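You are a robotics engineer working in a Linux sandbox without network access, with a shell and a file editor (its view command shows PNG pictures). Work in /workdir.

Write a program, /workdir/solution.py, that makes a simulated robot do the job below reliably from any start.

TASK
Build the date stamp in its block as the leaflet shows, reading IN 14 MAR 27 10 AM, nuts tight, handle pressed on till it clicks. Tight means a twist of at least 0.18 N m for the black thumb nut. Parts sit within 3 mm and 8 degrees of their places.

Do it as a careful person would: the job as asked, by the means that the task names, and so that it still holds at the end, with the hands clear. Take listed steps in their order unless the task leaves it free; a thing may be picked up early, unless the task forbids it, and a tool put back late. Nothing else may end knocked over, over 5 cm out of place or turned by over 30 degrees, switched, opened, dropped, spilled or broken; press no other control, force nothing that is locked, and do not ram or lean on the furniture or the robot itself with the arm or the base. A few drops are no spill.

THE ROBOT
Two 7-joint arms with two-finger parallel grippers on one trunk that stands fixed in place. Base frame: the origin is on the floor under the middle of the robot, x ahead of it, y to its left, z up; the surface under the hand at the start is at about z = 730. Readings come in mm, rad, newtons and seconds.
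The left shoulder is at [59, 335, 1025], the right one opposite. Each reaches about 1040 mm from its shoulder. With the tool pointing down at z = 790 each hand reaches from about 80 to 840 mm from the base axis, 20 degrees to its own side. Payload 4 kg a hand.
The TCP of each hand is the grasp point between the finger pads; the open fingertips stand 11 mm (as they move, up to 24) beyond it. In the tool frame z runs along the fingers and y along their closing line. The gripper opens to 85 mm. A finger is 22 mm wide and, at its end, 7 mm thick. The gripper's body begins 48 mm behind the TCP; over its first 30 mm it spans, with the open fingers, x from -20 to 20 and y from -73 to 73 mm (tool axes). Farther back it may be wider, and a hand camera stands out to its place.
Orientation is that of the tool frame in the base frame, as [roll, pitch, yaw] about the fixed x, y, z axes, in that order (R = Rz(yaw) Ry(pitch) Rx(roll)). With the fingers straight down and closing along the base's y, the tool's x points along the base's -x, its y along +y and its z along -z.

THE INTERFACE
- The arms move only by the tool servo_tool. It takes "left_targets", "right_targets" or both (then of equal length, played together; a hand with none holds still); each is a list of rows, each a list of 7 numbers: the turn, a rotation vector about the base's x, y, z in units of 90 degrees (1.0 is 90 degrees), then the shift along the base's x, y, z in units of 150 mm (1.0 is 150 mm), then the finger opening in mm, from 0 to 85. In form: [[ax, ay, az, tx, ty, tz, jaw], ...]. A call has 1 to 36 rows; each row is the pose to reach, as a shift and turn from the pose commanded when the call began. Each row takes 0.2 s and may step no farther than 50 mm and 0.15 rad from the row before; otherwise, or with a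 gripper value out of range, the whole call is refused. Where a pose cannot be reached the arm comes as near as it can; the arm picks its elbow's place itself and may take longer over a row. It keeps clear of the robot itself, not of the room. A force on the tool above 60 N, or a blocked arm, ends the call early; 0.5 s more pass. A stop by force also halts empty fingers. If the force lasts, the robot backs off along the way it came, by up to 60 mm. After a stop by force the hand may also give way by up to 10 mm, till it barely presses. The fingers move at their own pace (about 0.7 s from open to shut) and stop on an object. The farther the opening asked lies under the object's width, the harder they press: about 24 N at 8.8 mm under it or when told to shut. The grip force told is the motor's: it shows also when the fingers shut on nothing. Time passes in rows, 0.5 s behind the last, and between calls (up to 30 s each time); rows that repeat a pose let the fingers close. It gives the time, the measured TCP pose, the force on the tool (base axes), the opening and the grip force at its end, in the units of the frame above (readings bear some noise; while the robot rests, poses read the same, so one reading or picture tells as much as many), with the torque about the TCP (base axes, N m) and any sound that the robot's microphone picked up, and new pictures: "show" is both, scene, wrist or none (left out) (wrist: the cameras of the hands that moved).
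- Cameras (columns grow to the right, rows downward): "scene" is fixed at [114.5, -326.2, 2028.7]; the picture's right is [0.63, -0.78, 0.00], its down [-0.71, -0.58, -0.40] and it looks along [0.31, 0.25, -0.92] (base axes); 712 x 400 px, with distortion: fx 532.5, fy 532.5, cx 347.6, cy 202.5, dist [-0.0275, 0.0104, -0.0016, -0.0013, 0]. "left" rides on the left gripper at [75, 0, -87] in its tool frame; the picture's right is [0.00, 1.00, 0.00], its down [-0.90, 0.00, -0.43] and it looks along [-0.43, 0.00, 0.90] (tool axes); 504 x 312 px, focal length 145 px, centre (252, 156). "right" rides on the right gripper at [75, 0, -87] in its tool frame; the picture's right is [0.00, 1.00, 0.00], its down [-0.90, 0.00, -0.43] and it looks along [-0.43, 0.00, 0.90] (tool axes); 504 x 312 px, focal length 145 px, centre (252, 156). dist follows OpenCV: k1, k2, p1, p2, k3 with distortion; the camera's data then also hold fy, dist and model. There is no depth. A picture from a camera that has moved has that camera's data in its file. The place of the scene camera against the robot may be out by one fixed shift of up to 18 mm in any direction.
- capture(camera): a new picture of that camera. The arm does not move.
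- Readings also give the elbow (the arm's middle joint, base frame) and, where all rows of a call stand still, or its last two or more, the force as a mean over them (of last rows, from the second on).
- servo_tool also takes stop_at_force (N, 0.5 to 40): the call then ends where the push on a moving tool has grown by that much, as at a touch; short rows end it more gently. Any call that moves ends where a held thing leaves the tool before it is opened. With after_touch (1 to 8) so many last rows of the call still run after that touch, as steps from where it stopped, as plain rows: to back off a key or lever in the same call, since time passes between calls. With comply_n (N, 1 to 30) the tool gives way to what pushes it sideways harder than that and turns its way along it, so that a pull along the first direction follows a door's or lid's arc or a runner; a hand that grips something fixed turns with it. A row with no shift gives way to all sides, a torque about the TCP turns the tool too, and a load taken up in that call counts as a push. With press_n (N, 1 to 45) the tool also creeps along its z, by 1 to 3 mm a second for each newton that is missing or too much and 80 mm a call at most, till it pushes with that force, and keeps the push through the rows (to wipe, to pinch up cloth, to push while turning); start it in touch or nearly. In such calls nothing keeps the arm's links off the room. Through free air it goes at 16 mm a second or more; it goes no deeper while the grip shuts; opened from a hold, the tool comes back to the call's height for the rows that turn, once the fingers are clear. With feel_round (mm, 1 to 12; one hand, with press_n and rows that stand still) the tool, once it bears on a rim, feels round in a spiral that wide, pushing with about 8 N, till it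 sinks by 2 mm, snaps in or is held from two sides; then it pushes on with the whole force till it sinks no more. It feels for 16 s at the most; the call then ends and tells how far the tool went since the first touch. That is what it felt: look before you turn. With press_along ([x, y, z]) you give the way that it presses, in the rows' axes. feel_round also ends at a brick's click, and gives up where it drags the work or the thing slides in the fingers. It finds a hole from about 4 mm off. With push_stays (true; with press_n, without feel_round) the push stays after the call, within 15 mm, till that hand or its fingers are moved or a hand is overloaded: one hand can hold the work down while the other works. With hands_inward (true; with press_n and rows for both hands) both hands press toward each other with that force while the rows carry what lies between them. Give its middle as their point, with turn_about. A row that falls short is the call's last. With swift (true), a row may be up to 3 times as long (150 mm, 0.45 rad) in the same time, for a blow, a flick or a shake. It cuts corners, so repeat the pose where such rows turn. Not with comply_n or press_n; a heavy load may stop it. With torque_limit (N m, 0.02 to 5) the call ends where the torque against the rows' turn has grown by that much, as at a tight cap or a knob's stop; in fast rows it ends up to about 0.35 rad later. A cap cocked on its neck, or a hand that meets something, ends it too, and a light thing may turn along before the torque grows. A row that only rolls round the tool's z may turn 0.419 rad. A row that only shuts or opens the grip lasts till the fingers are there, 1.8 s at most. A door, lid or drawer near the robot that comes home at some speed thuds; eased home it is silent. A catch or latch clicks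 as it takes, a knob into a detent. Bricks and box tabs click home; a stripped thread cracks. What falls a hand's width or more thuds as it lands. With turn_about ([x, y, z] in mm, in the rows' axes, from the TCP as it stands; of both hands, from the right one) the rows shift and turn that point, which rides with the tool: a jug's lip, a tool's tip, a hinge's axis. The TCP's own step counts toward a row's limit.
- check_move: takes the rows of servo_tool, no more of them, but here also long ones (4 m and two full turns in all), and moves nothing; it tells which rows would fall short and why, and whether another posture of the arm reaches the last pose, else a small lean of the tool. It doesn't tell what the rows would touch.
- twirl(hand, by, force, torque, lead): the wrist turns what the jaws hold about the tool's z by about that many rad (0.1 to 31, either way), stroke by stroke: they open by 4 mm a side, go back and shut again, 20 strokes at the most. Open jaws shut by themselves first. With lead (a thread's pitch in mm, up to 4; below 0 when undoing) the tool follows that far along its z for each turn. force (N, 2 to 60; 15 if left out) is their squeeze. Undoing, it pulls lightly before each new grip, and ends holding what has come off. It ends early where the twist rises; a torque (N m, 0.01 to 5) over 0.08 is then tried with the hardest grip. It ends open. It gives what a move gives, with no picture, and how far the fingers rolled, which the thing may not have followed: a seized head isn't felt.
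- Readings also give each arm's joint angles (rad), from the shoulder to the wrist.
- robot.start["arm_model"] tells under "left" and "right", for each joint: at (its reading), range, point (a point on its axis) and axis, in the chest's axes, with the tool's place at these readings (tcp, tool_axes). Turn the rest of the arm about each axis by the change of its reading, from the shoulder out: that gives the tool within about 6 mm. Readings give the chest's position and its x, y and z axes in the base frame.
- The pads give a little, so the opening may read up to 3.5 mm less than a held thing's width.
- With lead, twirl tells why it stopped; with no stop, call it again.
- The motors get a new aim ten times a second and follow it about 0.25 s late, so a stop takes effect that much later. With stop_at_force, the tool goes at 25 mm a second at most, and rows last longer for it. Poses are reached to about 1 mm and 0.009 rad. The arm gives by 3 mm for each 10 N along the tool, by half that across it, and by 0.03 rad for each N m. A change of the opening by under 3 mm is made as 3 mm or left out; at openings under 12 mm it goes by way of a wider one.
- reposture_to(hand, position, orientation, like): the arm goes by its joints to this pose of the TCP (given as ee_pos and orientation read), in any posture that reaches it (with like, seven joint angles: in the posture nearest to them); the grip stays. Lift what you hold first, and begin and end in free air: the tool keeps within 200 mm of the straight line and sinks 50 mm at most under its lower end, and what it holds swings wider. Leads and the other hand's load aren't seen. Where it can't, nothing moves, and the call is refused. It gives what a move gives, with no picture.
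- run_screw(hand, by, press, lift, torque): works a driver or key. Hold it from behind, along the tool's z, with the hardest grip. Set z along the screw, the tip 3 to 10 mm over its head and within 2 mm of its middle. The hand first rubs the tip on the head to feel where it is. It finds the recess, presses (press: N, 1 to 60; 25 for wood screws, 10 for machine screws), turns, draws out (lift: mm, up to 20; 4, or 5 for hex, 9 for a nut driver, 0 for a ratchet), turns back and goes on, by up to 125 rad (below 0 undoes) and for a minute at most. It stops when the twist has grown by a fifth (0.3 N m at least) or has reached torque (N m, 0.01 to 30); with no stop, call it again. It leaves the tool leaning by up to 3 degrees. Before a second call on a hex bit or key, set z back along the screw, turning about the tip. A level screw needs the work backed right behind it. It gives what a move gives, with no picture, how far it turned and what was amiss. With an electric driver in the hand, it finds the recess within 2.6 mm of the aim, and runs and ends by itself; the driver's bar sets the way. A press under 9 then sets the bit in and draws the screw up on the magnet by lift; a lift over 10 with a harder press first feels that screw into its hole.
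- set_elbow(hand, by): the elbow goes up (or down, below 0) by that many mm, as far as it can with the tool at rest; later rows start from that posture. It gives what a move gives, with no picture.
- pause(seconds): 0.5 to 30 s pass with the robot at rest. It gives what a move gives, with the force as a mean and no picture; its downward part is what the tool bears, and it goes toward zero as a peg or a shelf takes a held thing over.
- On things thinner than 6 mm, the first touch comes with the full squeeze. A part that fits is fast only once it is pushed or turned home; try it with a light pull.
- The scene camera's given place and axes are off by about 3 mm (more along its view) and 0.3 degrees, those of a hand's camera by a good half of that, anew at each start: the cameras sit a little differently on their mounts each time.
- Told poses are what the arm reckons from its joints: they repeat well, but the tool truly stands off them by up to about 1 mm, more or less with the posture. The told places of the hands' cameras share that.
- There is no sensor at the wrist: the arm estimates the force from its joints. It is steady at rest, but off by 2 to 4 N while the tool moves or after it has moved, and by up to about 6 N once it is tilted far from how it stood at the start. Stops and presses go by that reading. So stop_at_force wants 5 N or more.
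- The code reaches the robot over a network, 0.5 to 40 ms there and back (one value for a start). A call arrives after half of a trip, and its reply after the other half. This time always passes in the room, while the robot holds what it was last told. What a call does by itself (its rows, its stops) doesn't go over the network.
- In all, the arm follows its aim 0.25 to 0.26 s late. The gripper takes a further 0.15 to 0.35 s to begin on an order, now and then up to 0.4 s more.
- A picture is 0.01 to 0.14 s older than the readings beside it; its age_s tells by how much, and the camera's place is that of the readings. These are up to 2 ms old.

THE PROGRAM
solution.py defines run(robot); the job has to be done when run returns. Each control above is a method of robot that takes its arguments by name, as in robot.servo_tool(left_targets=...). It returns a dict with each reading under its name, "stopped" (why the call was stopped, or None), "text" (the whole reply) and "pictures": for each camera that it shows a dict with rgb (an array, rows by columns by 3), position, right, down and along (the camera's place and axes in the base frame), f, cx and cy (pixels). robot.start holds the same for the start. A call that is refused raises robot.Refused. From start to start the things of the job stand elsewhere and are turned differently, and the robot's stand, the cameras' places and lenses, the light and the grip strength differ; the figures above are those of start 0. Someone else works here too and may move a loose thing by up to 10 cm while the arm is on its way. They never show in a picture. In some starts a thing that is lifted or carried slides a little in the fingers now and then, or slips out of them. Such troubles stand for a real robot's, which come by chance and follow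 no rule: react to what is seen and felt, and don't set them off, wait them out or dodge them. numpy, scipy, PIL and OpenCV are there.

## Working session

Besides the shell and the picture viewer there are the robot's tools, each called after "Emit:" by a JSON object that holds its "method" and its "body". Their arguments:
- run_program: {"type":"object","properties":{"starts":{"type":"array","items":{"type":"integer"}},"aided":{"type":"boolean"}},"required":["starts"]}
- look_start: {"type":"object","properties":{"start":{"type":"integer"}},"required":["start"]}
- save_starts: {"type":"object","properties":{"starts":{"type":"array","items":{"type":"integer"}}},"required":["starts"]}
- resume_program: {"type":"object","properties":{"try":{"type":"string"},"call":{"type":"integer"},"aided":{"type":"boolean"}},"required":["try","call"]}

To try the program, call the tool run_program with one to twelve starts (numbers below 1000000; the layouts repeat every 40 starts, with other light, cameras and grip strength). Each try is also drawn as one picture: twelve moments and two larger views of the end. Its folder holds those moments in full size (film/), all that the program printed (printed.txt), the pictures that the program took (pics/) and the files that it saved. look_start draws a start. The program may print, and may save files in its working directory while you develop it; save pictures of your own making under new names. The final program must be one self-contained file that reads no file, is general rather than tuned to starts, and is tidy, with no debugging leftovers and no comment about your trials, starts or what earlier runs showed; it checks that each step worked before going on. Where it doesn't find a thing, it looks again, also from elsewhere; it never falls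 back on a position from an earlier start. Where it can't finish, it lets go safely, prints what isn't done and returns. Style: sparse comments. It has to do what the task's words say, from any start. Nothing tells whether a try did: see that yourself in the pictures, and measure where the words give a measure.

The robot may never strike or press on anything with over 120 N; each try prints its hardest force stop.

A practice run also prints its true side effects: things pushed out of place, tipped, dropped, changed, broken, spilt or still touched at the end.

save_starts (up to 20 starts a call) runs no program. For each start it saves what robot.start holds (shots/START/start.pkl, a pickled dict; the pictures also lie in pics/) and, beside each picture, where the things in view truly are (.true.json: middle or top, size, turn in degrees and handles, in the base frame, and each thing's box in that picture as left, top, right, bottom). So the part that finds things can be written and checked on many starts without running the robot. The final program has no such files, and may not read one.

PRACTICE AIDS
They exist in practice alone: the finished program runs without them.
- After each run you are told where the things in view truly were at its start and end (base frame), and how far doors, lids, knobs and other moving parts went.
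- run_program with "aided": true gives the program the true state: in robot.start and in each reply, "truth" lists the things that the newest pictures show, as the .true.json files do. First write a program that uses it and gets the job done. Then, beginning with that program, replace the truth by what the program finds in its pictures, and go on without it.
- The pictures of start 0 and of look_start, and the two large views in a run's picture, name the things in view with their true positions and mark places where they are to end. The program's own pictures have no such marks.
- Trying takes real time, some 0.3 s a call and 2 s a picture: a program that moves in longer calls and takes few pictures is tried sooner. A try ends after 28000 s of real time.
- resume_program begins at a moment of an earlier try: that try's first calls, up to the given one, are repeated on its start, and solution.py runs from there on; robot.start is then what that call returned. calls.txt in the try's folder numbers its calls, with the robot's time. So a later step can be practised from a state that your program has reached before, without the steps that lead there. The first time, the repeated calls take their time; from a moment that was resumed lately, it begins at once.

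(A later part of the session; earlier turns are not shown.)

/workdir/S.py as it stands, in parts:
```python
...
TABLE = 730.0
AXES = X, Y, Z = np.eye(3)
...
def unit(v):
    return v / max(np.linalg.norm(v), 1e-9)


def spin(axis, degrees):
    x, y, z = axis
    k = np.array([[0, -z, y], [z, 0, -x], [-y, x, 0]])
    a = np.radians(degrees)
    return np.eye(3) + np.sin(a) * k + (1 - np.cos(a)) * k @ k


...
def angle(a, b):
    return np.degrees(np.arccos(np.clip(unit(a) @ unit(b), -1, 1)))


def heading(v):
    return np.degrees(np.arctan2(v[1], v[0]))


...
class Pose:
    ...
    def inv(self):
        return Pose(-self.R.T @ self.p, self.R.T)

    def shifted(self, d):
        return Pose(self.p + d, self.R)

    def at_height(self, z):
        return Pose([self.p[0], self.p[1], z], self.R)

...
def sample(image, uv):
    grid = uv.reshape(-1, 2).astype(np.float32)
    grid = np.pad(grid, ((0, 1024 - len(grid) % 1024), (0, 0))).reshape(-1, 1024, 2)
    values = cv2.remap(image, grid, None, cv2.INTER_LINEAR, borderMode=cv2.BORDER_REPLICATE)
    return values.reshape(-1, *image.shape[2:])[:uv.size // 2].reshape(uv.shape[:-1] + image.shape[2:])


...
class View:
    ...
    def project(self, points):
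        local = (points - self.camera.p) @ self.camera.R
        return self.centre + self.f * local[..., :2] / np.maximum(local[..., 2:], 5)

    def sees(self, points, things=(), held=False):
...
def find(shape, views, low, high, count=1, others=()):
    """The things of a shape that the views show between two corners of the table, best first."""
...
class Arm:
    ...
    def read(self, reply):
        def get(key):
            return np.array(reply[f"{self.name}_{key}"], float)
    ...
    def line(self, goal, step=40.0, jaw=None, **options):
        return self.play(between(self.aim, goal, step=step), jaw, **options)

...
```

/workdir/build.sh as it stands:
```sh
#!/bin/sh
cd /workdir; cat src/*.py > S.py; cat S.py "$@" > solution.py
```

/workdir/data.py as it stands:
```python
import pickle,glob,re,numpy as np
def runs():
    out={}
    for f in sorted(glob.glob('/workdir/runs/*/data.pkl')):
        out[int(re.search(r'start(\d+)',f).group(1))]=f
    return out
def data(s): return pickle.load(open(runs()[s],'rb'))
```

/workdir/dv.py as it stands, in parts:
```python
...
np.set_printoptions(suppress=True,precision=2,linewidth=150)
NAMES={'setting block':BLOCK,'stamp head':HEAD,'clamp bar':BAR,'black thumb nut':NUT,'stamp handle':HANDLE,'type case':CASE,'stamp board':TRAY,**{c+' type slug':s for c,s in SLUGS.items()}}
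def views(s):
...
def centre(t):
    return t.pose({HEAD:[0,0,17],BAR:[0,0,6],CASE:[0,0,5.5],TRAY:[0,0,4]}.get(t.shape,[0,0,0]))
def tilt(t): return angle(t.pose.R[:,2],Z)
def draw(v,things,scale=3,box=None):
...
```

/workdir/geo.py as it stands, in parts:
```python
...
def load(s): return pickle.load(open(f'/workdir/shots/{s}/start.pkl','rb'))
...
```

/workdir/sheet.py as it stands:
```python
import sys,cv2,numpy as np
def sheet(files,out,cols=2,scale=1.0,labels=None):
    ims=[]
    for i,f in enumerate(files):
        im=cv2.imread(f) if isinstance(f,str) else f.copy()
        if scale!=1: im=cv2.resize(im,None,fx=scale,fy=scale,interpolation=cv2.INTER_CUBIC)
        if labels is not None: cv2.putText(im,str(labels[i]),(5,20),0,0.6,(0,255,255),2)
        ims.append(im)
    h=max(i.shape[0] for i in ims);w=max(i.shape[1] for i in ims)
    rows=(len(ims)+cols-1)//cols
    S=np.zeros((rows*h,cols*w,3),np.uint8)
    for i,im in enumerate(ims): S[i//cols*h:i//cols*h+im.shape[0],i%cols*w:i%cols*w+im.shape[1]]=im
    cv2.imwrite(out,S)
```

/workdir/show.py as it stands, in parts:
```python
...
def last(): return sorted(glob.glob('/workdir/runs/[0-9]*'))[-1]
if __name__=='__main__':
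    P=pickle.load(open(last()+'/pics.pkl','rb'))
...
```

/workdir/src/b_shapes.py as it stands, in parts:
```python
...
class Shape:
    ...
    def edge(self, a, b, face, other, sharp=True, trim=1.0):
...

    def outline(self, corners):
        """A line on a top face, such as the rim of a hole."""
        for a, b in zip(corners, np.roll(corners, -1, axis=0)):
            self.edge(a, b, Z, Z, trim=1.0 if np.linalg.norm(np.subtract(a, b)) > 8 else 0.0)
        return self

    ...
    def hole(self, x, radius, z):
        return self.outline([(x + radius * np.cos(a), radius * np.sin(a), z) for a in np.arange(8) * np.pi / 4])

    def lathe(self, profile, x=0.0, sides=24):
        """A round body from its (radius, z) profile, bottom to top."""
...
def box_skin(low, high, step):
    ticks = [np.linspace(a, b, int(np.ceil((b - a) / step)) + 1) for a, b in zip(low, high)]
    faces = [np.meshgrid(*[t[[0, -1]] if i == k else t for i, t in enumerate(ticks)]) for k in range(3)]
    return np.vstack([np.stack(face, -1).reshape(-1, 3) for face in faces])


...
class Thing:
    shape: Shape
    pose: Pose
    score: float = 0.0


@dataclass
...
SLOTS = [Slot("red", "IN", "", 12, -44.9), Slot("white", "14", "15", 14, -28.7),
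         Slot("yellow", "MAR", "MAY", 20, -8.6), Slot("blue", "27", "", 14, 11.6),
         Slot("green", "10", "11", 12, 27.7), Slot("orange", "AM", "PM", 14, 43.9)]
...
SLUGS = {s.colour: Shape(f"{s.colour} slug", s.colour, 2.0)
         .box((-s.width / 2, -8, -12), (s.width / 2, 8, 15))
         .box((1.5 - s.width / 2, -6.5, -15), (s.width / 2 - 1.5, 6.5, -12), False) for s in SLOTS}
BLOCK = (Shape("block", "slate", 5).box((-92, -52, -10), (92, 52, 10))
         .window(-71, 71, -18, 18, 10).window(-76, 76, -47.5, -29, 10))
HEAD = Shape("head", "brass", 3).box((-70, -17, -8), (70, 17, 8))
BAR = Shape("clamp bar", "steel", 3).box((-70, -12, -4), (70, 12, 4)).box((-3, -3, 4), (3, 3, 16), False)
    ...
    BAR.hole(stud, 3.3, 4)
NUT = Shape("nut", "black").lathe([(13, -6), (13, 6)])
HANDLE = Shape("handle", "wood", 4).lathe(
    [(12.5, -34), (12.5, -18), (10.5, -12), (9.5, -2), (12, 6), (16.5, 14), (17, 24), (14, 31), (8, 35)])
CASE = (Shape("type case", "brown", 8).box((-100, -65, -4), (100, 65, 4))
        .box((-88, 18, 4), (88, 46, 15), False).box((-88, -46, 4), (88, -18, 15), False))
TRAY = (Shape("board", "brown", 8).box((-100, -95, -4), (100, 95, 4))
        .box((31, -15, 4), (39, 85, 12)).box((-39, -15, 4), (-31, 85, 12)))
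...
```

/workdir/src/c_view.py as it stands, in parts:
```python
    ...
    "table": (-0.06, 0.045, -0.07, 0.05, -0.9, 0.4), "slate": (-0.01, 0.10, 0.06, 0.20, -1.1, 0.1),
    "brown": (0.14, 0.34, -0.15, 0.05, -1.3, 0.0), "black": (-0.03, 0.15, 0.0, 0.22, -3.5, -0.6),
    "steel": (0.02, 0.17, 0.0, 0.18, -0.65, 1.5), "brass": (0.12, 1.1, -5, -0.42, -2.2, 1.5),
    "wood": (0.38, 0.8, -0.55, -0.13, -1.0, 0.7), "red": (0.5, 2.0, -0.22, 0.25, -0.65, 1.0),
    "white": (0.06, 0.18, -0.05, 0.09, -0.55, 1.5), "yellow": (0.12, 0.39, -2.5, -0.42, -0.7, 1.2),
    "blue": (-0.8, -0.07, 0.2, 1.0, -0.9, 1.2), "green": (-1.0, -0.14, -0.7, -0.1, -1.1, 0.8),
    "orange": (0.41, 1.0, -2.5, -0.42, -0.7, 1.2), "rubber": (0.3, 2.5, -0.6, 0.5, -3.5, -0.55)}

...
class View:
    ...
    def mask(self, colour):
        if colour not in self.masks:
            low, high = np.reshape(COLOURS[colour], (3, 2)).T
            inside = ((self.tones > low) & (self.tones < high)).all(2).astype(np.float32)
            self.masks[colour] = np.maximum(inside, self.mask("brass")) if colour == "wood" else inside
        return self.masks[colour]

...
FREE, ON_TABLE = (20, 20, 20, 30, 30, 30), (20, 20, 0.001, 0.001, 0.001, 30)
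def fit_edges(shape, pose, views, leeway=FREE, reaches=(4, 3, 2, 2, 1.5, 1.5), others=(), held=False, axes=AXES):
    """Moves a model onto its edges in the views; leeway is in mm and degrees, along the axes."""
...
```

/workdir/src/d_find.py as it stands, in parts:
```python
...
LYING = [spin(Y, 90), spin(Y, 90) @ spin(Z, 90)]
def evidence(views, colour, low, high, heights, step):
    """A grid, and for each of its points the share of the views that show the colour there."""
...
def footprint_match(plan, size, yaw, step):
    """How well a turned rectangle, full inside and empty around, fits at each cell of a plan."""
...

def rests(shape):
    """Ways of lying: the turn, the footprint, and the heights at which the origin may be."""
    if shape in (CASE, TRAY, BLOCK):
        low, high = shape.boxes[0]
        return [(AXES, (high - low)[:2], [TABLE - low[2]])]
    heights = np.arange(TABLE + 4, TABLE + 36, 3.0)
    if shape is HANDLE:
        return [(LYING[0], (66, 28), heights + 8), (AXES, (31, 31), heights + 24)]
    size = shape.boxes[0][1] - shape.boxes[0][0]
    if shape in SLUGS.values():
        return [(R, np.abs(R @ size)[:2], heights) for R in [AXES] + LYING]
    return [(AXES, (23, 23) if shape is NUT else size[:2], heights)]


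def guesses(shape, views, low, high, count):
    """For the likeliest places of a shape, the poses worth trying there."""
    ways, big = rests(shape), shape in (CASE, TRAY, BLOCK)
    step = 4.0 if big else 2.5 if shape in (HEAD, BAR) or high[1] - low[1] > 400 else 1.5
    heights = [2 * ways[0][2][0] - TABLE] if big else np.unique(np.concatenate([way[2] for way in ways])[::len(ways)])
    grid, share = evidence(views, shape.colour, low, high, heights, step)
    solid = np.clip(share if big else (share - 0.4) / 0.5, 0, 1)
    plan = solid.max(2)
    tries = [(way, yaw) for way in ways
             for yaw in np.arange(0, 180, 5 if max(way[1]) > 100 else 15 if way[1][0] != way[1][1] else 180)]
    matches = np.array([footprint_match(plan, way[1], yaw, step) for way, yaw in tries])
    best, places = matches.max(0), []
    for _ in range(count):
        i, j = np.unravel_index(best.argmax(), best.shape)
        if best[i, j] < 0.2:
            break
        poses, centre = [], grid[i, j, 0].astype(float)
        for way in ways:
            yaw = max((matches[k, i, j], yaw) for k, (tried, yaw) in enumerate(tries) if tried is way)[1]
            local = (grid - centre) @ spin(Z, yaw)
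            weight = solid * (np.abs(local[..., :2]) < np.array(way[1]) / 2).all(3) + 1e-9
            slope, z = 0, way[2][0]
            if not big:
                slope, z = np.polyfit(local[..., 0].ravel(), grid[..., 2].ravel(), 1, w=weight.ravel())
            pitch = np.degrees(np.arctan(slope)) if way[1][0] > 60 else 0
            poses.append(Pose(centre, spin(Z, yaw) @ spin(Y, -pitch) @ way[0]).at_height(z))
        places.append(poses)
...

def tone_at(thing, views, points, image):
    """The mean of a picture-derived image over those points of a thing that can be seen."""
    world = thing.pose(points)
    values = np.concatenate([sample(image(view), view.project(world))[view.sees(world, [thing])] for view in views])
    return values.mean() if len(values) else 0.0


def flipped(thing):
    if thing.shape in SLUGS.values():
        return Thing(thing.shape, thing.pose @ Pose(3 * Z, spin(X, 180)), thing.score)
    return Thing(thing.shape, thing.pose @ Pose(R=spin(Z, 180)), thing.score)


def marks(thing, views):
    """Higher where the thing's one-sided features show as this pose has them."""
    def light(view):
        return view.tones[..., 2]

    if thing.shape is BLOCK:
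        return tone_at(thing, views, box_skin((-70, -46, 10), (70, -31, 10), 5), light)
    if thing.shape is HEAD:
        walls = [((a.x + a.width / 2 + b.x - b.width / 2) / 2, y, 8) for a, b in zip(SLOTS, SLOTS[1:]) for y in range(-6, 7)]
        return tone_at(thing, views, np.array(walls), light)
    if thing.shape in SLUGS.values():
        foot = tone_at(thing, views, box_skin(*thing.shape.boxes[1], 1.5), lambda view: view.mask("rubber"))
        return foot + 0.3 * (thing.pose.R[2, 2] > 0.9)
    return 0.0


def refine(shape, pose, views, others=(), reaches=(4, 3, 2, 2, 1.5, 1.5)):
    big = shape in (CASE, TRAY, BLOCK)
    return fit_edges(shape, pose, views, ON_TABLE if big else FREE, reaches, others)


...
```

```bash
cd /workdir; cat > t_close.py <<'E'
from dv import *
import sys,collections
from multiprocessing import Pool
def job(s):
    D,V,L=views(s);out=[];rows=[]
    for t in D['truth']:
        sh=NAMES.get(t['name'])
        if not sh or sh in(CASE,TRAY): continue
        c=np.array(t['centre']);near=[v for v in V[8:] if v.sees(c[None]).any() and np.linalg.norm((v.camera.p-c)[:2])<150]
        near=sorted(near,key=lambda v:(v.tag!=t['name'],np.linalg.norm(v.camera.p-c)))[:3]
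        if len(near)<2: continue
        r=130 if sh in(HEAD,BAR,BLOCK) else 60
        F=find(sh,near,c[:2]-r,c[:2]+r,2)
        if not F: out.append('%d %s none'%(s,sh.name));continue
        now=[u for v in near for u in v.truth if u['name']==t['name']]
        if not any(u['centre']==t['centre'] for u in now) or any(np.linalg.norm(np.subtract(u['centre'],t['centre']))>0 and u['name'] in('setting block',) for u in now): continue
        f=min(F,key=lambda f:np.linalg.norm(centre(f)-c));d=centre(f)-c
        dy=(heading(f.pose.R[:,0])-t['yaw']+180)%360-180
        if sh in SLUGS.values() and t['tilt']==0 or sh is BAR: dy=(dy+90)%180-90
        elif sh not in(HEAD,BLOCK): dy=0
        dt=min(tilt(f),180-tilt(f))-min(t['tilt'],180-t['tilt']) if t['tilt']>0 or sh is NUT else tilt(f)
        rows.append((sh.name.split()[-1],*d,dt,dy,f.score))
        if np.linalg.norm(d)>2.4 or abs(dt)>5 or abs(dy)>4 or f is not F[0] and np.linalg.norm(centre(F[0])-c)>15 and min(np.linalg.norm(centre(F[0])-u['centre']) for u in now)>5:
            out.append('%d %s n%d sc %s d%s tilt %d/%d dy%d'%(s,sh.name,len(near),[round(float(f.score),2) for f in F],d,tilt(f),t['tilt'],dy))
            cv2.imwrite('v/e_%d_%s.png'%(s,sh.name.split()[0]),np.hstack([draw(v,[f],3,40 if r<100 else 80) for v in near]))
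    return out,rows
if __name__=='__main__':
    R=Pool(2).map(job,list(map(int,sys.argv[1:])) or list(runs()))
    for o,_ in R:
        for l in o: print(l)
    G=collections.defaultdict(list)
    for _,rows in R:
        for r in rows: G[r[0]].append(r[1:])
    for k,v in G.items(): v=np.array(v);print(k,len(v),'med',np.median(v,0),'mad',1.48*np.median(abs(v-np.median(v,0)),0),'minscore %.2f'%v[:,-1].min())
E
export OMP_NUM_THREADS=1 OPENBLAS_NUM_THREADS=1; time python t_close.py
```

```text
1 head n3 sc [0.73, 0.53] d[-1.92 -0.59 -1.42] tilt 9/7 dy0
1 nut n3 sc [0.77] d[ 0.1  -0.29 -0.16] tilt 5/0 dy0
1 nut n3 sc [0.77] d[ 0.46 -0.94 -1.26] tilt 8/0 dy0
1 orange slug n3 sc [0.67, 0.25] d[ 1.33  1.42 -0.06] tilt 5/0 dy0
14 red slug n3 sc [0.59, 0.37] d[ 4.83  0.44 -5.27] tilt 8/90 dy0
14 white slug n3 sc [0.41, 0.37] d[ 4.37 -1.33  7.72] tilt 89/0 dy1
14 clamp bar n2 sc [0.82, 0.54] d[ 0.2 -0.2 -1.9] tilt 7/0 dy0
14 nut n3 sc [0.73, 0.67] d[ 0.71 -0.4   0.25] tilt 15/0 dy0
2 white slug n3 sc [0.66, 0.42] d[4.54 0.13 2.62] tilt 128/90 dy0
2 green slug n3 sc [0.63, 0.31] d[1.74 1.25 0.1 ] tilt 6/0 dy-1
2 nut n3 sc [0.62] d[ 0.83 -0.9  -1.64] tilt 61/51 dy0
2 white slug n3 sc [0.67] d[2.57 5.8  0.26] tilt 23/0 dy0
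22 nut n3 sc [0.72, 0.37] d[0.86 0.41 0.19] tilt 13/38 dy0
22 nut n3 sc [0.67] d[ 0.23 -0.63  2.14] tilt 50/39 dy0
22 white slug n3 sc [0.76, 0.54] d[-0.2   2.24  0.59] tilt 9/0 dy1
3 red slug n3 sc [0.55, 0.38] d[-5.21  1.04 -0.87] tilt 66/90 dy0
3 blue slug n3 sc [0.74] d[ 2.67  0.42 -4.76] tilt 91/90 dy0
3 orange slug n3 sc [0.76] d[0.93 1.11 6.41] tilt 132/90 dy0
3 nut n3 sc [0.75] d[0.57 0.44 0.31] tilt 9/0 dy0
3 nut n3 sc [0.71] d[1.24 0.16 0.1 ] tilt 56/49 dy0
5 yellow slug n3 sc [0.83, 0.69] d[3.66 0.94 1.27] tilt 113/67 dy0
5 nut n3 sc [0.59] d[-0.23  0.71  1.39] tilt 5/20 dy0
7 nut n3 sc [0.53] d[ 0.48 -0.36  1.36] tilt 32/0 dy0
7 orange slug n3 sc [0.56] d[0.94 0.3  0.87] tilt 5/0 dy1
head 7 med [ 0.09 -0.24 -0.61  0.82  0.15  0.75] mad [0.58 0.52 0.88 0.81 0.24 0.03] minscore 0.73
slug 69 med [0.65 0.3  0.29 0.99 0.   0.67] mad [0.47 0.7  0.58 2.64 0.63 0.11] minscore 0.38
bar 7 med [-0.24 -0.04 -0.45  3.   -0.07  0.78] mad [0.6  0.36 0.33 1.36 0.09 0.05] minscore 0.44
nut 14 med [ 0.47 -0.33  0.14  6.67  0.    0.68] mad [0.45 0.38 1.02 6.81 0.   0.08] minscore 0.51
handle 7 med [-0.64  0.06  0.48  0.3   0.    0.79] mad [0.39 0.43 0.64 0.7  0.   0.03] minscore 0.73
block 5 med [ 0.3   0.03 -0.    0.    0.13  0.55] mad [0.39 0.23 0.   0.   0.27 0.04] minscore 0.48
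real	0m23.041s
user	0m38.799s
sys	0m0.674s
```

```bash
cd /workdir; python - <<'E'
from sheet import *
L=['14_red','14_white','2_white','3_red','3_blue','3_orange','5_yellow','22_nut','7_nut','14_nut']
sheet(['v/e_%s.png'%k for k in L],'v/a.png',2,1,L)
E
```

```text
(no output)
```

View /workdir/v/a.png

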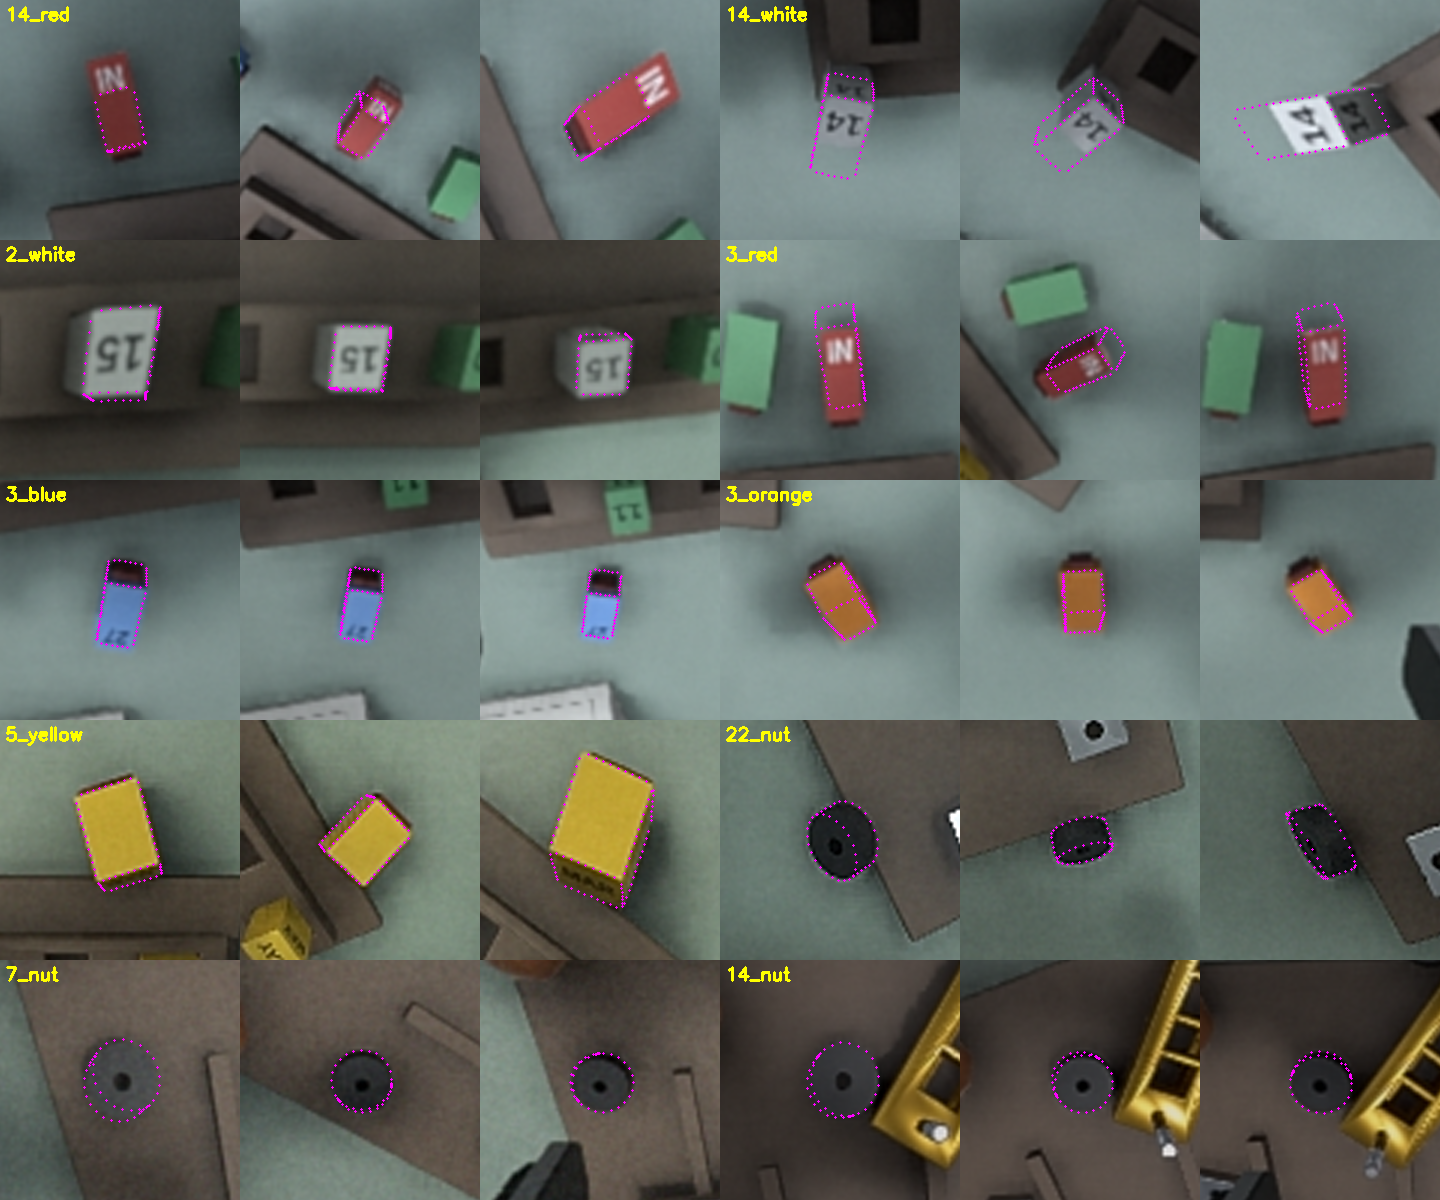

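```bash
cd /workdir; python - <<'E'
s=open('src/d_find.py').read()
i=s.index("def rests(");j=s.index("def tone_at")
s=s[:i]+'''def rests(shape):
    """Ways of resting on a level surface: the turn, the footprint and the origin's height."""
    low, high = shape.boxes[0]
    if shape is HANDLE:
        return [(LYING[0], (66, 28), 15), (AXES, (31, 31), 34)]
    if shape is NUT:
        return [(AXES, (23, 23), 6)]
    if shape in SLUGS.values():
        return [(AXES, (high - low)[:2], 15)] + [(R, (27, abs(R @ (high - low))[1]), abs(R @ high)[2]) for R in LYING]
    return [(AXES, (high - low)[:2], high[2])]


def guesses(shape, views, low, high, count):
    """For the likeliest places of a shape: poses at rest on a surface, and free poses."""
    ways, big = rests(shape), shape in (CASE, TRAY, BLOCK)
    step = 4.0 if big else 2.5 if shape in (HEAD, BAR, HANDLE) or high[1] - low[1] > 400 else 1.5
    heights = np.array([TABLE + 2 * ways[0][2]]) if big else TABLE + np.arange(4, 60 if shape is HANDLE else 38, 3.0)
    grid, share = evidence(views, shape.colour, low, high, heights, step)
    solid = share if big else np.clip((share - 0.4) / 0.5, 0, 1)
    tries = [(way, yaw) for way in ways
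             for yaw in np.arange(0, 180, 5 if max(way[1]) > 100 else 15 if way[1][0] != way[1][1] else 180)]
    matches = np.array([footprint_match(solid.max(2), way[1], yaw, step) for way, yaw in tries])
    best = matches.max(0)
    for _ in range(count):
        i, j = np.unravel_index(best.argmax(), best.shape)
        if best[i, j] < 0.2:
            return
        centre, level, free = grid[i, j, 0].astype(float), [], []
        distance = np.linalg.norm(grid[:, :, 0] - centre, axis=2)
        best[distance < max(20, min(ways[0][1]))] = 0
        for way in ways:
            R, size, lift = way
            yaw = max((matches[k, i, j], yaw) for k, (tried, yaw) in enumerate(tries) if tried is way)[1]
            if big:
                level += [Pose(centre, spin(Z, yaw + 90 * k)).at_height(TABLE + lift) for k in range(4) if shape is TRAY or k % 2 == 0]
                continue
            local = (grid - centre) @ spin(Z, yaw)
            within = (np.abs(local[..., :2]) < np.array(size) / 2).all(3)
            slope, z = np.polyfit(local[within, 0], grid[within, 2], 1, w=solid[within] + 1e-6)
            pitch = np.degrees(np.arctan(slope)) if size[0] > 60 else 0
            turns = (0, 180) if shape in (HEAD, HANDLE) else (0,)
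            free += [Pose(centre, spin(Z, yaw) @ spin(Y, -pitch) @ spin(Z, turn) @ R).at_height(z) for turn in turns]
            for surface in (TABLE, TABLE + 8) if size[0] < 60 else ():
                weight = solid[..., np.abs(heights - surface - 1.4 * lift).argmin()] * (distance < 26) + 1e-6 * within[..., 0]
                spot = np.average(grid[:, :, 0].reshape(-1, 3), 0, weight.ravel())
                turns = (0, 45, 90, 135) if R is AXES and size[0] != size[1] else (0,)
                level += [Pose(spot, spin(Z, yaw + turn) @ R).at_height(surface + lift) for turn in turns]
        yield level, free


def leaning(shape, pose):
    """Other starting poses for a thing that may lean on something."""
    def about(axis, angles):
        return [Pose(pose.p, spin(axis, a) @ pose.R) for a in angles]

    if shape is NUT:
        return [p for a in range(0, 360, 60) for p in about(spin(Z, a) @ X, (30, 65))]
    if shape in SLUGS.values():
        return [p for axis in pose.R.T if abs(axis[2]) < 0.7 for p in about(axis, (-55, -25, 25, 55))]
    along = pose.R[:, 2 if shape is HANDLE else 0]
    return about(along, (-20, 20)) + about(unit(np.cross(along, Z) + 1e-6), (-12, 12)) + [
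        pose.shifted(d) for d in (8 * along, -8 * along, 6 * Z, -6 * Z)]


'''+s[j:]
i=s.index("def refine(")
s=s[:i]+'''def refine(shape, pose, views, level, others=(), reaches=(5, 4, 3, 2, 1.5)):
    thing = fit_edges(shape, pose, views, ON_TABLE if level else FREE, reaches, others)
    thing.level = level
    return thing


def levelled(thing):
    """The nearest pose in which the thing would rest flat on something, or None."""
    axes = [0, 1, 2] if thing.shape in SLUGS.values() else [2]
    up = max((s * thing.pose.R[:, k] for k in axes for s in (1, -1)), key=lambda axis: axis[2])
    if angle(up, Z) > 14:
        return None
    pose = Pose(thing.pose.p, spin(unit(np.cross(up, Z)), angle(up, Z)) @ thing.pose.R)
    gaps = np.array([0, 8, 14, 16, 20]) + TABLE - pose(thing.shape.skin)[:, 2].min()
    return pose.shifted(gaps[np.abs(gaps).argmin()] * Z) if np.abs(gaps).min() < 3.5 else None


def merit(thing):
    sunk = TABLE - thing.pose(thing.shape.skin)[:, 2].min()
    return thing.score + 0.05 * thing.level - 0.03 * max(0, sunk - 1.5)


def find(shape, views, low, high, count=1, others=()):
    """The things of a shape that the views show between two corners of the table, best first."""
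    things = []
    for level, free in guesses(shape, views, low, high, count + 2):
        spot = (level + free)[0].p
        near = sorted(views, key=lambda v: np.linalg.norm(v.camera.p - spot) + 500 * (not v.sees(spot[None]).any()))[:4]
        fits = [refine(shape, pose, near, True, others) for pose in level]
        if free:
            free += [thing.pose for thing in sorted(fits, key=merit)[-2:]]
            fits += [refine(shape, pose, near, False, others) for pose in free]
            best = max(fits, key=merit)
            if 0.3 < merit(best) and (best.score < 0.7 or not best.level):
                fits += [refine(shape, pose, near, False, others) for pose in leaning(shape, best.pose)]
        best = max(fits, key=merit)
        best = max(best, flipped(best), key=lambda thing: marks(thing, near))
        fits = [refine(shape, best.pose, near, not free, others, (3, 2, 1.5, 1.5))]
        if free and levelled(fits[0]):
            fits.append(refine(shape, levelled(fits[0]), near, True, others, (3, 2, 1.5, 1.5)))
        things.append(max(fits, key=merit))
    kept = []
    for thing in sorted(things, key=merit, reverse=True):
        if thing.pose.p[2] < TABLE + 70 and all(np.linalg.norm(thing.pose.p - other.pose.p) > 12 for other in kept):
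            kept.append(thing)
    return kept[:count]
'''
s=s.replace('''        return foot + 0.3 * (thing.pose.R[2, 2] > 0.9)''','''        face = tone_at(thing, views, box_skin((-5, -7, 15), (5, 7, 15), 1.5), lambda view: view.mask(thing.shape.colour))
        return foot + 0.5 * face + 0.2 * (thing.pose.R[2, 2] > 0.9)''')
open('src/d_find.py','w').write(s)
s=open('src/b_shapes.py').read()
s=s.replace("    score: float = 0.0\n","    score: float = 0.0\n    level: bool = False\n")
s=s.replace("""    def outline(self, corners):
        \"\"\"A line on a top face, such as the rim of a hole.\"\"\"
        for a, b in zip(corners, np.roll(corners, -1, axis=0)):
            self.edge(a, b, Z, Z,""","""    def outline(self, corners):
        \"\"\"A line on a top or bottom face, such as the rim of a hole.\"\"\"
        face = Z * np.sign(corners[0][2])
        for a, b in zip(corners, np.roll(corners, -1, axis=0)):
            self.edge(a, b, face, face,""")
s=s.replace('.lathe([(13, -6), (13, 6)])','.lathe([(13, -6), (13, 6)]).hole(0, 3.2, 6).hole(0, 3.2, -6)')
open('src/b_shapes.py','w').write(s)
s=open('src/c_view.py').read()
s=s.replace('"red": (0.5, 2.0, -0.22, 0.25, -0.65, 1.0)','"red": (0.5, 2.0, -0.22, 0.25, -1.0, 1.0)').replace('"white": (0.06, 0.18, -0.05, 0.09, -0.55, 1.5)','"white": (0.06, 0.17, -0.03, 0.09, -1.2, 1.5)')
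s=s.replace('"yellow": (0.12, 0.39, -2.5, -0.42, -0.7, 1.2)','"yellow": (0.12, 0.39, -3, -0.42, -1.2, 1.2)').replace('"orange": (0.41, 1.0, -2.5, -0.42, -0.7, 1.2)','"orange": (0.41, 1.0, -3, -0.42, -1.1, 1.2)').replace('"green": (-1.0, -0.14, -0.7, -0.1, -1.1, 0.8)','"green": (-1.0, -0.14, -0.7, -0.1, -1.5, 0.8)').replace('"blue": (-0.8, -0.07, 0.2, 1.0, -0.9, 1.2)','"blue": (-0.8, -0.07, 0.2, 1.0, -1.2, 1.2)').replace("0.22, -3.5, -0.6)","0.22, -3.5, -0.4)")
s=s.replace("""            self.masks[colour] = np.maximum(inside, self.mask("brass")) if colour == "wood" else inside
""","""            if colour == "wood":
                inside = np.maximum(inside, self.mask("brass"))
            if colour in SLUGS:
                inside = cv2.morphologyEx(inside, cv2.MORPH_OPEN, np.ones((2, 2)), anchor=(0, 0)) * 0 + inside
                inside = cv2.morphologyEx(inside, cv2.MORPH_CLOSE, cv2.getStructuringElement(cv2.MORPH_ELLIPSE, (7, 7)))
            self.masks[colour] = inside
""").replace("                inside = cv2.morphologyEx(inside, cv2.MORPH_OPEN, np.ones((2, 2)), anchor=(0, 0)) * 0 + inside\n","                inside = cv2.medianBlur(inside, 3)\n")
open('src/c_view.py','w').write(s)
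E
./build.sh; rm v/e_*; export OMP_NUM_THREADS=1 OPENBLAS_NUM_THREADS=1; time python t_close.py
```

```text
1 clamp bar n3 sc [0.3, 0.42] d[0.71 2.48 2.14] tilt 17/29 dy-2
14 clamp bar n2 sc [0.83, 0.51] d[ 0.25 -0.14 -1.73] tilt 6/0 dy0
2 green slug n3 sc [0.69] d[0.54 1.3  0.05] tilt 5/0 dy0
2 nut n3 sc [0.55] d[ 0.5  -0.61 -0.93] tilt 61/51 dy0
22 nut n3 sc [0.59, 0.36] d[0.83 0.43 0.35] tilt 12/38 dy0
22 nut n3 sc [0.59] d[ 0.24 -0.52  2.28] tilt 50/39 dy0
3 yellow slug n3 sc [0.77] d[-2.68  0.95 -0.  ] tilt 90/90 dy0
3 blue slug n3 sc [0.75] d[ 3.49  0.09 -4.01] tilt 86/90 dy0
3 nut n3 sc [0.69] d[ 1.52  0.19 -0.65] tilt 56/49 dy0
5 head n3 sc [0.61, 0.51] d[ -0.45 -14.97  -2.  ] tilt 0/0 dy-179
5 red slug n3 sc [0.83] d[-3.01 -0.05  0.  ] tilt 90/90 dy0
5 yellow slug n3 sc [0.85, 0.67] d[3.65 0.95 1.27] tilt 113/67 dy0
5 nut n3 sc [0.43, 0.09] d[ 1.48 -0.17  4.89] tilt 52/20 dy0
7 orange slug n3 sc [0.67] d[-1.51 -2.59  4.68] tilt 89/90 dy0
head 7 med [ 0.09 -0.24 -0.41  0.7   0.15  0.75] mad [0.59 0.52 1.   0.45 0.12 0.03] minscore 0.51
slug 69 med [0.56 0.14 0.   0.   0.   0.7 ] mad [0.3  0.57 0.   0.   0.59 0.1 ] minscore 0.49
bar 7 med [ 0.    0.33 -0.    0.   -0.09  0.74] mad [0.45 0.69 0.   0.   0.2  0.07] minscore 0.42
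nut 14 med [ 0.29  0.01 -0.    0.    0.    0.69] mad [0.26 0.39 0.02 0.69 0.   0.14] minscore 0.43
handle 7 med [-0.61  0.    0.56 -0.26  0.    0.78] mad [0.37 0.33 0.84 0.59 0.   0.06] minscore 0.73
block 5 med [ 0.3   0.03 -0.    0.    0.13  0.55] mad [0.39 0.23 0.   0.   0.27 0.04] minscore 0.48
real	0m32.662s
user	0m56.256s
sys	0m0.557s
```

```bash
cd /workdir; cat > t_text.py <<'E'
from dv import *
from sheet import sheet
from multiprocessing import Pool
import pickle
def job(s):
    D,V,L=views(s);out=[]
    case=[t for t in D['truth'] if t['name']=='type case'][0]
    for t in D['truth']:
        if 'slug' not in t['name'] or t['tilt']: continue
        sh=NAMES[t['name']];c=np.array(t['centre'])
        near=sorted([v for v in V[8:] if v.sees(c[None]+[0,0,15]).any() and np.linalg.norm((v.camera.p-c)[:2])<130],key=lambda v:np.linalg.norm(v.camera.p-c))[:4]
        if len(near)<2: continue
        f=refine(sh,Pose(c,spin(Z,t['yaw'])),near,True)
        d=tuple(int(round(x/4)*4) for x in (c-case['centre'])[:2]);spare={'orange':(-32,0),'yellow':(-32,72),'white':(32,36),'green':(32,-36)}.get(sh.colour)==d
        slot=[x for x in SLOTS if x.colour==sh.colour][0]
        if f.score>.45: out.append((slot.other_text if spare else slot.text,sh.colour,f.pose,near))
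    return out
if __name__=='__main__':
    R=sum(Pool(2).map(job,list(runs())),[]);ims=[];lab=[];A={}
    a,b=np.meshgrid(np.arange(-11,11,1/7),np.arange(9,-9,-1/7))
    for txt,col,P,near in R:
        for v in near[:3]:
            A.setdefault(txt,[]).append(sample(v.rgb,v.project(P(np.dstack([a,b,0*a+15])))))
            e=P.inv()(v.camera.p)
            if e[1]<-60: A.setdefault('f'+txt,[]).append(sample(v.rgb,v.project(P(np.dstack([a,0*a-8,b+6])))))
    for k in sorted(A):
        m=np.mean(A[k],0);ims.append((m/m.max()*255).astype(np.uint8)[:,:,::-1].copy());lab.append(len(A[k]))
    for im in ims:
        for x in range(-10,11,5): cv2.line(im,(int((x+11)*7),120),(int((x+11)*7),126),(255,0,255),1)
        for y in range(-5,6,5): cv2.line(im,(0,int((9-y)*7)),(6,int((9-y)*7)),(255,0,255),1)
    sheet(ims,'v/a.png',7,1.3,lab);pickle.dump({k:np.mean(v,0) for k,v in A.items()},open('/tmp/text.pkl','wb'))
E
python t_text.py
```

```text
(no output)
```

View /workdir/v/a.png

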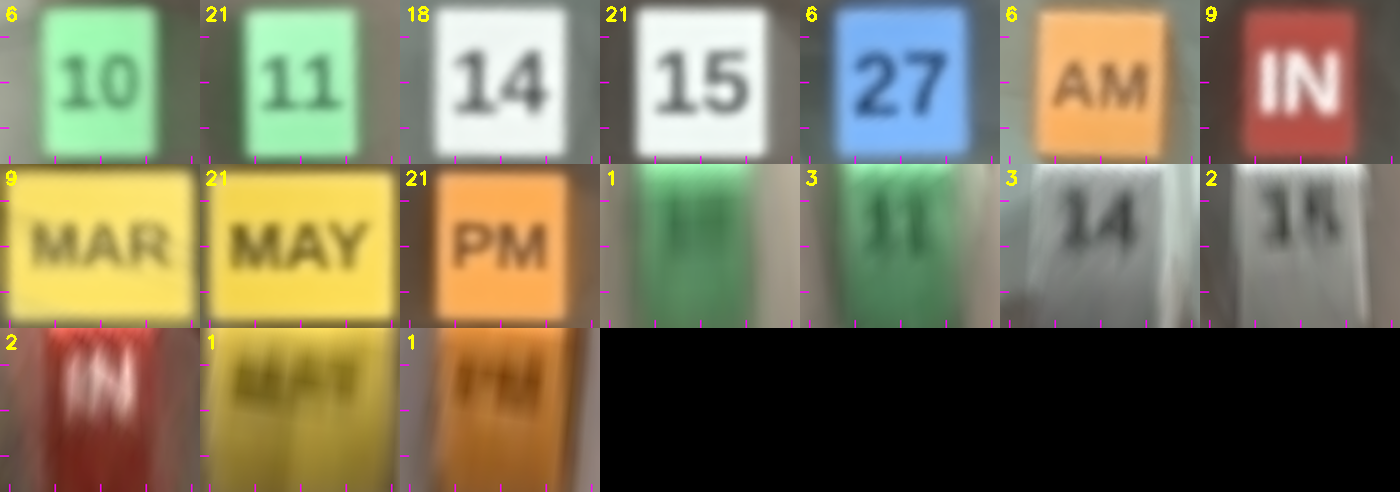

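```bash
cd /workdir; cat >> src/d_find.py <<'E'


# Strokes as x y pairs, in tenths of the letter height.
GLYPHS = {"0": "3 0 1 1 0 5 1 9 3 10 5 9 6 5 5 1 3 0", "1": "0 8 3 10 3 0|0 0 6 0",
          "2": "0 8 1 10 5 10 6 7 0 1 0 0 6 0", "4": "5 0 5 10 0 3 7 3", "5": "6 10 1 10 0 5 3 6 6 5 6 1 3 0 0 1",
          "7": "0 10 6 10 3 4 2 0", "A": "0 0 5 10 10 0|2 3 8 3", "I": "0 0 0 10|1 0 1 10",
          "M": "0 0 0 10 4.5 0 9 10 9 0", "N": "1 0 1 10 8 0 8 10", "P": "0 0 0 10 6 10 7 7 6 4 0 4",
          "R": "0 0 0 10 6 10 7 7 5 5 0 5|4 5 8 0", "Y": "0 10 4 4 8 10|4 4 4 0"}


def lettering(text, width):
    """The text as it stands on a slug of this width, at 5 pixels a millimetre."""
    strokes, x = [], 0.0
    for letter in text:
        lines = [np.array(line.split(), float).reshape(-1, 2) for line in GLYPHS[letter].split("|")]
        strokes += [line + [x, 0] for line in lines]
        x += np.vstack(lines)[:, 0].max() + 2.8
    scale = 5 * min(0.6, 0.71 * width / (x - 2.8))
    image = np.zeros((46, int(5 * width) - 12), np.float32)
    for line in strokes:
        pixels = (line - [(x - 2.8) / 2, 5]) * [scale, -scale] + (np.array(image.shape[::-1]) - 1) / 2
        cv2.polylines(image, [(pixels * 16).astype(np.int32)], False, 1, 3, shift=4)
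    return cv2.GaussianBlur(image, (0, 0), 3)


def legibility(thing, views, text):
    """How well the text shows on a slug's top and front, if the slug stands as posed."""
    width = 2 * thing.shape.boxes[0][1][0]
    pattern = lettering(text, width) * (1 if thing.shape.colour == "red" else -1)
    rows, columns = np.array(pattern.shape) + 8
    a, b = np.meshgrid((np.arange(columns) - (columns - 1) / 2) / 5, ((rows - 1) / 2 - np.arange(rows)) / 5)
    score = 0.0
    for face, normal, weight in ((np.dstack([a, b, 0 * a + 15]), Z, 1), (np.dstack([a, 0 * a - 8, b + 9]), -Y, 0.3)):
        points, matches = thing.pose(face), []
        for view in views:
            squarely = angle(view.camera.p - points.mean((0, 1)), thing.pose.R @ normal) < 68
            if squarely and view.sees(points[::9, ::9].reshape(-1, 3)).all():
                patch = np.log(sample(view.rgb[..., 1], view.project(points)) + 10)
                match = cv2.matchTemplate(patch, pattern, cv2.TM_CCOEFF_NORMED).max()
                matches.append(match * min(1, patch.std() / 0.04))
        score += weight * (np.mean(matches) if matches else 0.4)
    return score


def read_slug(thing, views, slot):
    """The slug turned so that its text is upright, how sure that is, and how much it favours the wanted text."""
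    ways = [thing, Thing(thing.shape, thing.pose @ Pose(R=spin(Z, 180)), thing.score, thing.level)]
    scores = np.array([[legibility(way, views, text) for way in ways] for text in (slot.text, slot.other_text or slot.text)])
    k = scores.max(0).argmax()
    return ways[k], np.ptp(scores.max(0)), scores[0, k] - scores[1, k]
E
./build.sh; cat > t_text2.py <<'E'
from t_text import *
import collections
if __name__=='__main__':
    R=sum(Pool(2).map(job,list(runs())),[]);G=collections.defaultdict(list)
    for txt,col,P,near in R:
        t=Thing(SLUGS[col],P);slot=[x for x in SLOTS if x.colour==col][0]
        w,m,f=read_slug(t,near[:3],slot);G[txt].append((m*(1 if w is t else -1),f,legibility(t,near[:3],txt)))
    for k in sorted(G): print(k,*np.array(G[k]).T)
E
python t_text2.py
```

```text
10 [0.21 0.21] [0.1  0.16] [0.89 0.92]
11 [0.07 0.17 0.12 0.09 0.16 0.15 0.09] [-0.3  -0.31 -0.24 -0.29 -0.37 -0.38 -0.31] [0.96 0.98 0.92 0.97 1.03 1.04 0.92]
14 [0.31 0.42 0.36 0.32 0.47 0.34] [0.26 0.3  0.26 0.26 0.3  0.28] [1.02 1.15 1.02 1.03 1.11 1.06]
15 [0.47 0.54 0.4  0.48 0.49 0.56 0.45] [-0.28 -0.28 -0.22 -0.31 -0.29 -0.34 -0.3 ] [1.04 1.12 1.05 1.03 1.06 1.12 1.06]
27 [0.4  0.35] [0. 0.] [1.05 1.06]
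AM [0.19 0.36] [0.29 0.29] [0.96 0.96]
IN [0.26 0.17 0.34] [0. 0. 0.] [1.05 1.01 1.14]
MAR [0.19 0.11 0.09] [ 0.07  0.07 -0.01] [1.05 1.07 0.52]
MAY [0.25 0.33 0.17 0.23 0.32 0.23 0.2 ] [-0.09 -0.09 -0.07 -0.1  -0.1  -0.11 -0.08] [1.04 1.05 1.05 1.   1.16 0.96 1.05]
PM [ 0.11  0.16 -0.1   0.1   0.1   0.11  0.07] [0.07 0.09 0.14 0.04 0.05 0.04 0.07] [0.86 0.95 0.69 0.79 0.86 0.82 0.87]
```

```bash
cd /workdir; python - <<'E'
s=open('src/d_find.py').read()
s=s.replace('"M": "0 0 0 10 4.5 0 9 10 9 0"','"M": "1 0 1 10 5.5 1 10 10 10 0"').replace('"P": "0 0 0 10 6 10 7 7 6 4 0 4"','"P": "1 0 1 10 7 10 8 7 7 4 1 4"').replace('"R": "0 0 0 10 6 10 7 7 5 5 0 5|4 5 8 0"','"R": "1 0 1 10 7 10 8 7 6 5 1 5|5 5 9 0"')
s=s.replace("+ 2.8\n","+ 2.4\n").replace("(x - 2.8)","(x - 2.4)").replace("0.71 * width","0.70 * width").replace("-Y, 0.3)","-Y, 0.5)")
s=s.replace('"1": "0 8 3 10 3 0|0 0 6 0"','"1": "0 8 3 10 3 0|0 0 6.5 0"')
open('src/d_find.py','w').write(s)
E
./build.sh; python t_text2.py
```

```text
10 [0.22 0.19] [0.07 0.17] [1.05 1.04]
11 [0.08 0.27 0.14 0.1  0.25 0.24 0.08] [-0.32 -0.39 -0.27 -0.32 -0.46 -0.46 -0.3 ] [1.1  1.2  1.07 1.1  1.25 1.26 1.04]
14 [0.32 0.5  0.36 0.32 0.55 0.34] [0.26 0.34 0.26 0.26 0.34 0.28] [1.1  1.3  1.09 1.11 1.27 1.14]
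15 [0.46 0.58 0.4  0.47 0.49 0.62 0.46] [-0.28 -0.28 -0.22 -0.31 -0.3  -0.34 -0.3 ] [1.12 1.24 1.13 1.1  1.14 1.25 1.14]
27 [0.44 0.33] [0. 0.] [1.11 1.12]
AM [0.19 0.45] [0.19 0.19] [1.04 1.05]
IN [0.26 0.17 0.4 ] [0. 0. 0.] [1.14 1.09 1.28]
MAR [0.18 0.11 0.09] [ 0.06  0.06 -0.02] [1.11 1.15 0.6 ]
MAY [0.19 0.37 0.14 0.17 0.37 0.18 0.17] [-0.11 -0.1  -0.07 -0.12 -0.12 -0.12 -0.09] [1.11 1.12 1.13 1.06 1.32 1.02 1.13]
PM [ 0.15  0.27 -0.02  0.15  0.12  0.16  0.11] [-0.03 -0.03  0.06 -0.07 -0.05 -0.07 -0.03] [1.05 1.22 0.83 0.97 1.03 1.   1.06]
```

```bash
cd /workdir; cat > t_text3.py <<'E'
from t_text import *
A=pickle.load(open('/tmp/text.pkl','rb'));ims=[]
for s in SLOTS:
    for t in filter(None,(s.text,s.other_text)):
        im=cv2.resize(A[t][...,1],None,fx=5/7,fy=5/7,interpolation=cv2.INTER_AREA);p=lettering(t,s.width)*(1 if t=='IN' else -1)
        r=cv2.matchTemplate(np.log(im+10),p,cv2.TM_CCOEFF_NORMED);j,i=cv2.minMaxLoc(r)[3];print(t,round(r.max(),2),j+p.shape[1]/2-55,i+23-45,end=' | ')
        n=lambda a:cv2.copyMakeBorder(((a-a.min())/np.ptp(a)*255).astype(np.uint8),0,0,0,90-a.shape[1],0)
        ims.append(cv2.cvtColor(np.vstack([n(im[i:i+46,j:j+p.shape[1]]),n(p)]),cv2.COLOR_GRAY2BGR))
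R=job(2)+job(22)+job(3)
for txt,col,P,near in R:
    if txt in('PM','MAR') and legibility(Thing(SLUGS[col],P),near[:3],txt)<.9: print(txt,P.p);ims+=[cv2.resize(draw(v,[Thing(SLUGS[col],P)],3,20),(92,92)) for v in near[:3]]
sheet(ims,'v/a.png',8,1.6)
E
python t_text3.py
```

```text
IN 0.94 -1.0 0 | 14 0.95 1.0 -1 | 15 0.96 1.0 -1 | MAR 0.94 0.0 0 | MAY 0.94 0.0 0 | 27 0.94 1.0 1 | 10 0.86 -1.0 -1 | 11 0.95 2.0 0 | AM 0.93 -2.0 2 | PM 0.89 -1.0 0 | PM [575.52 140.45 753.  ]
```

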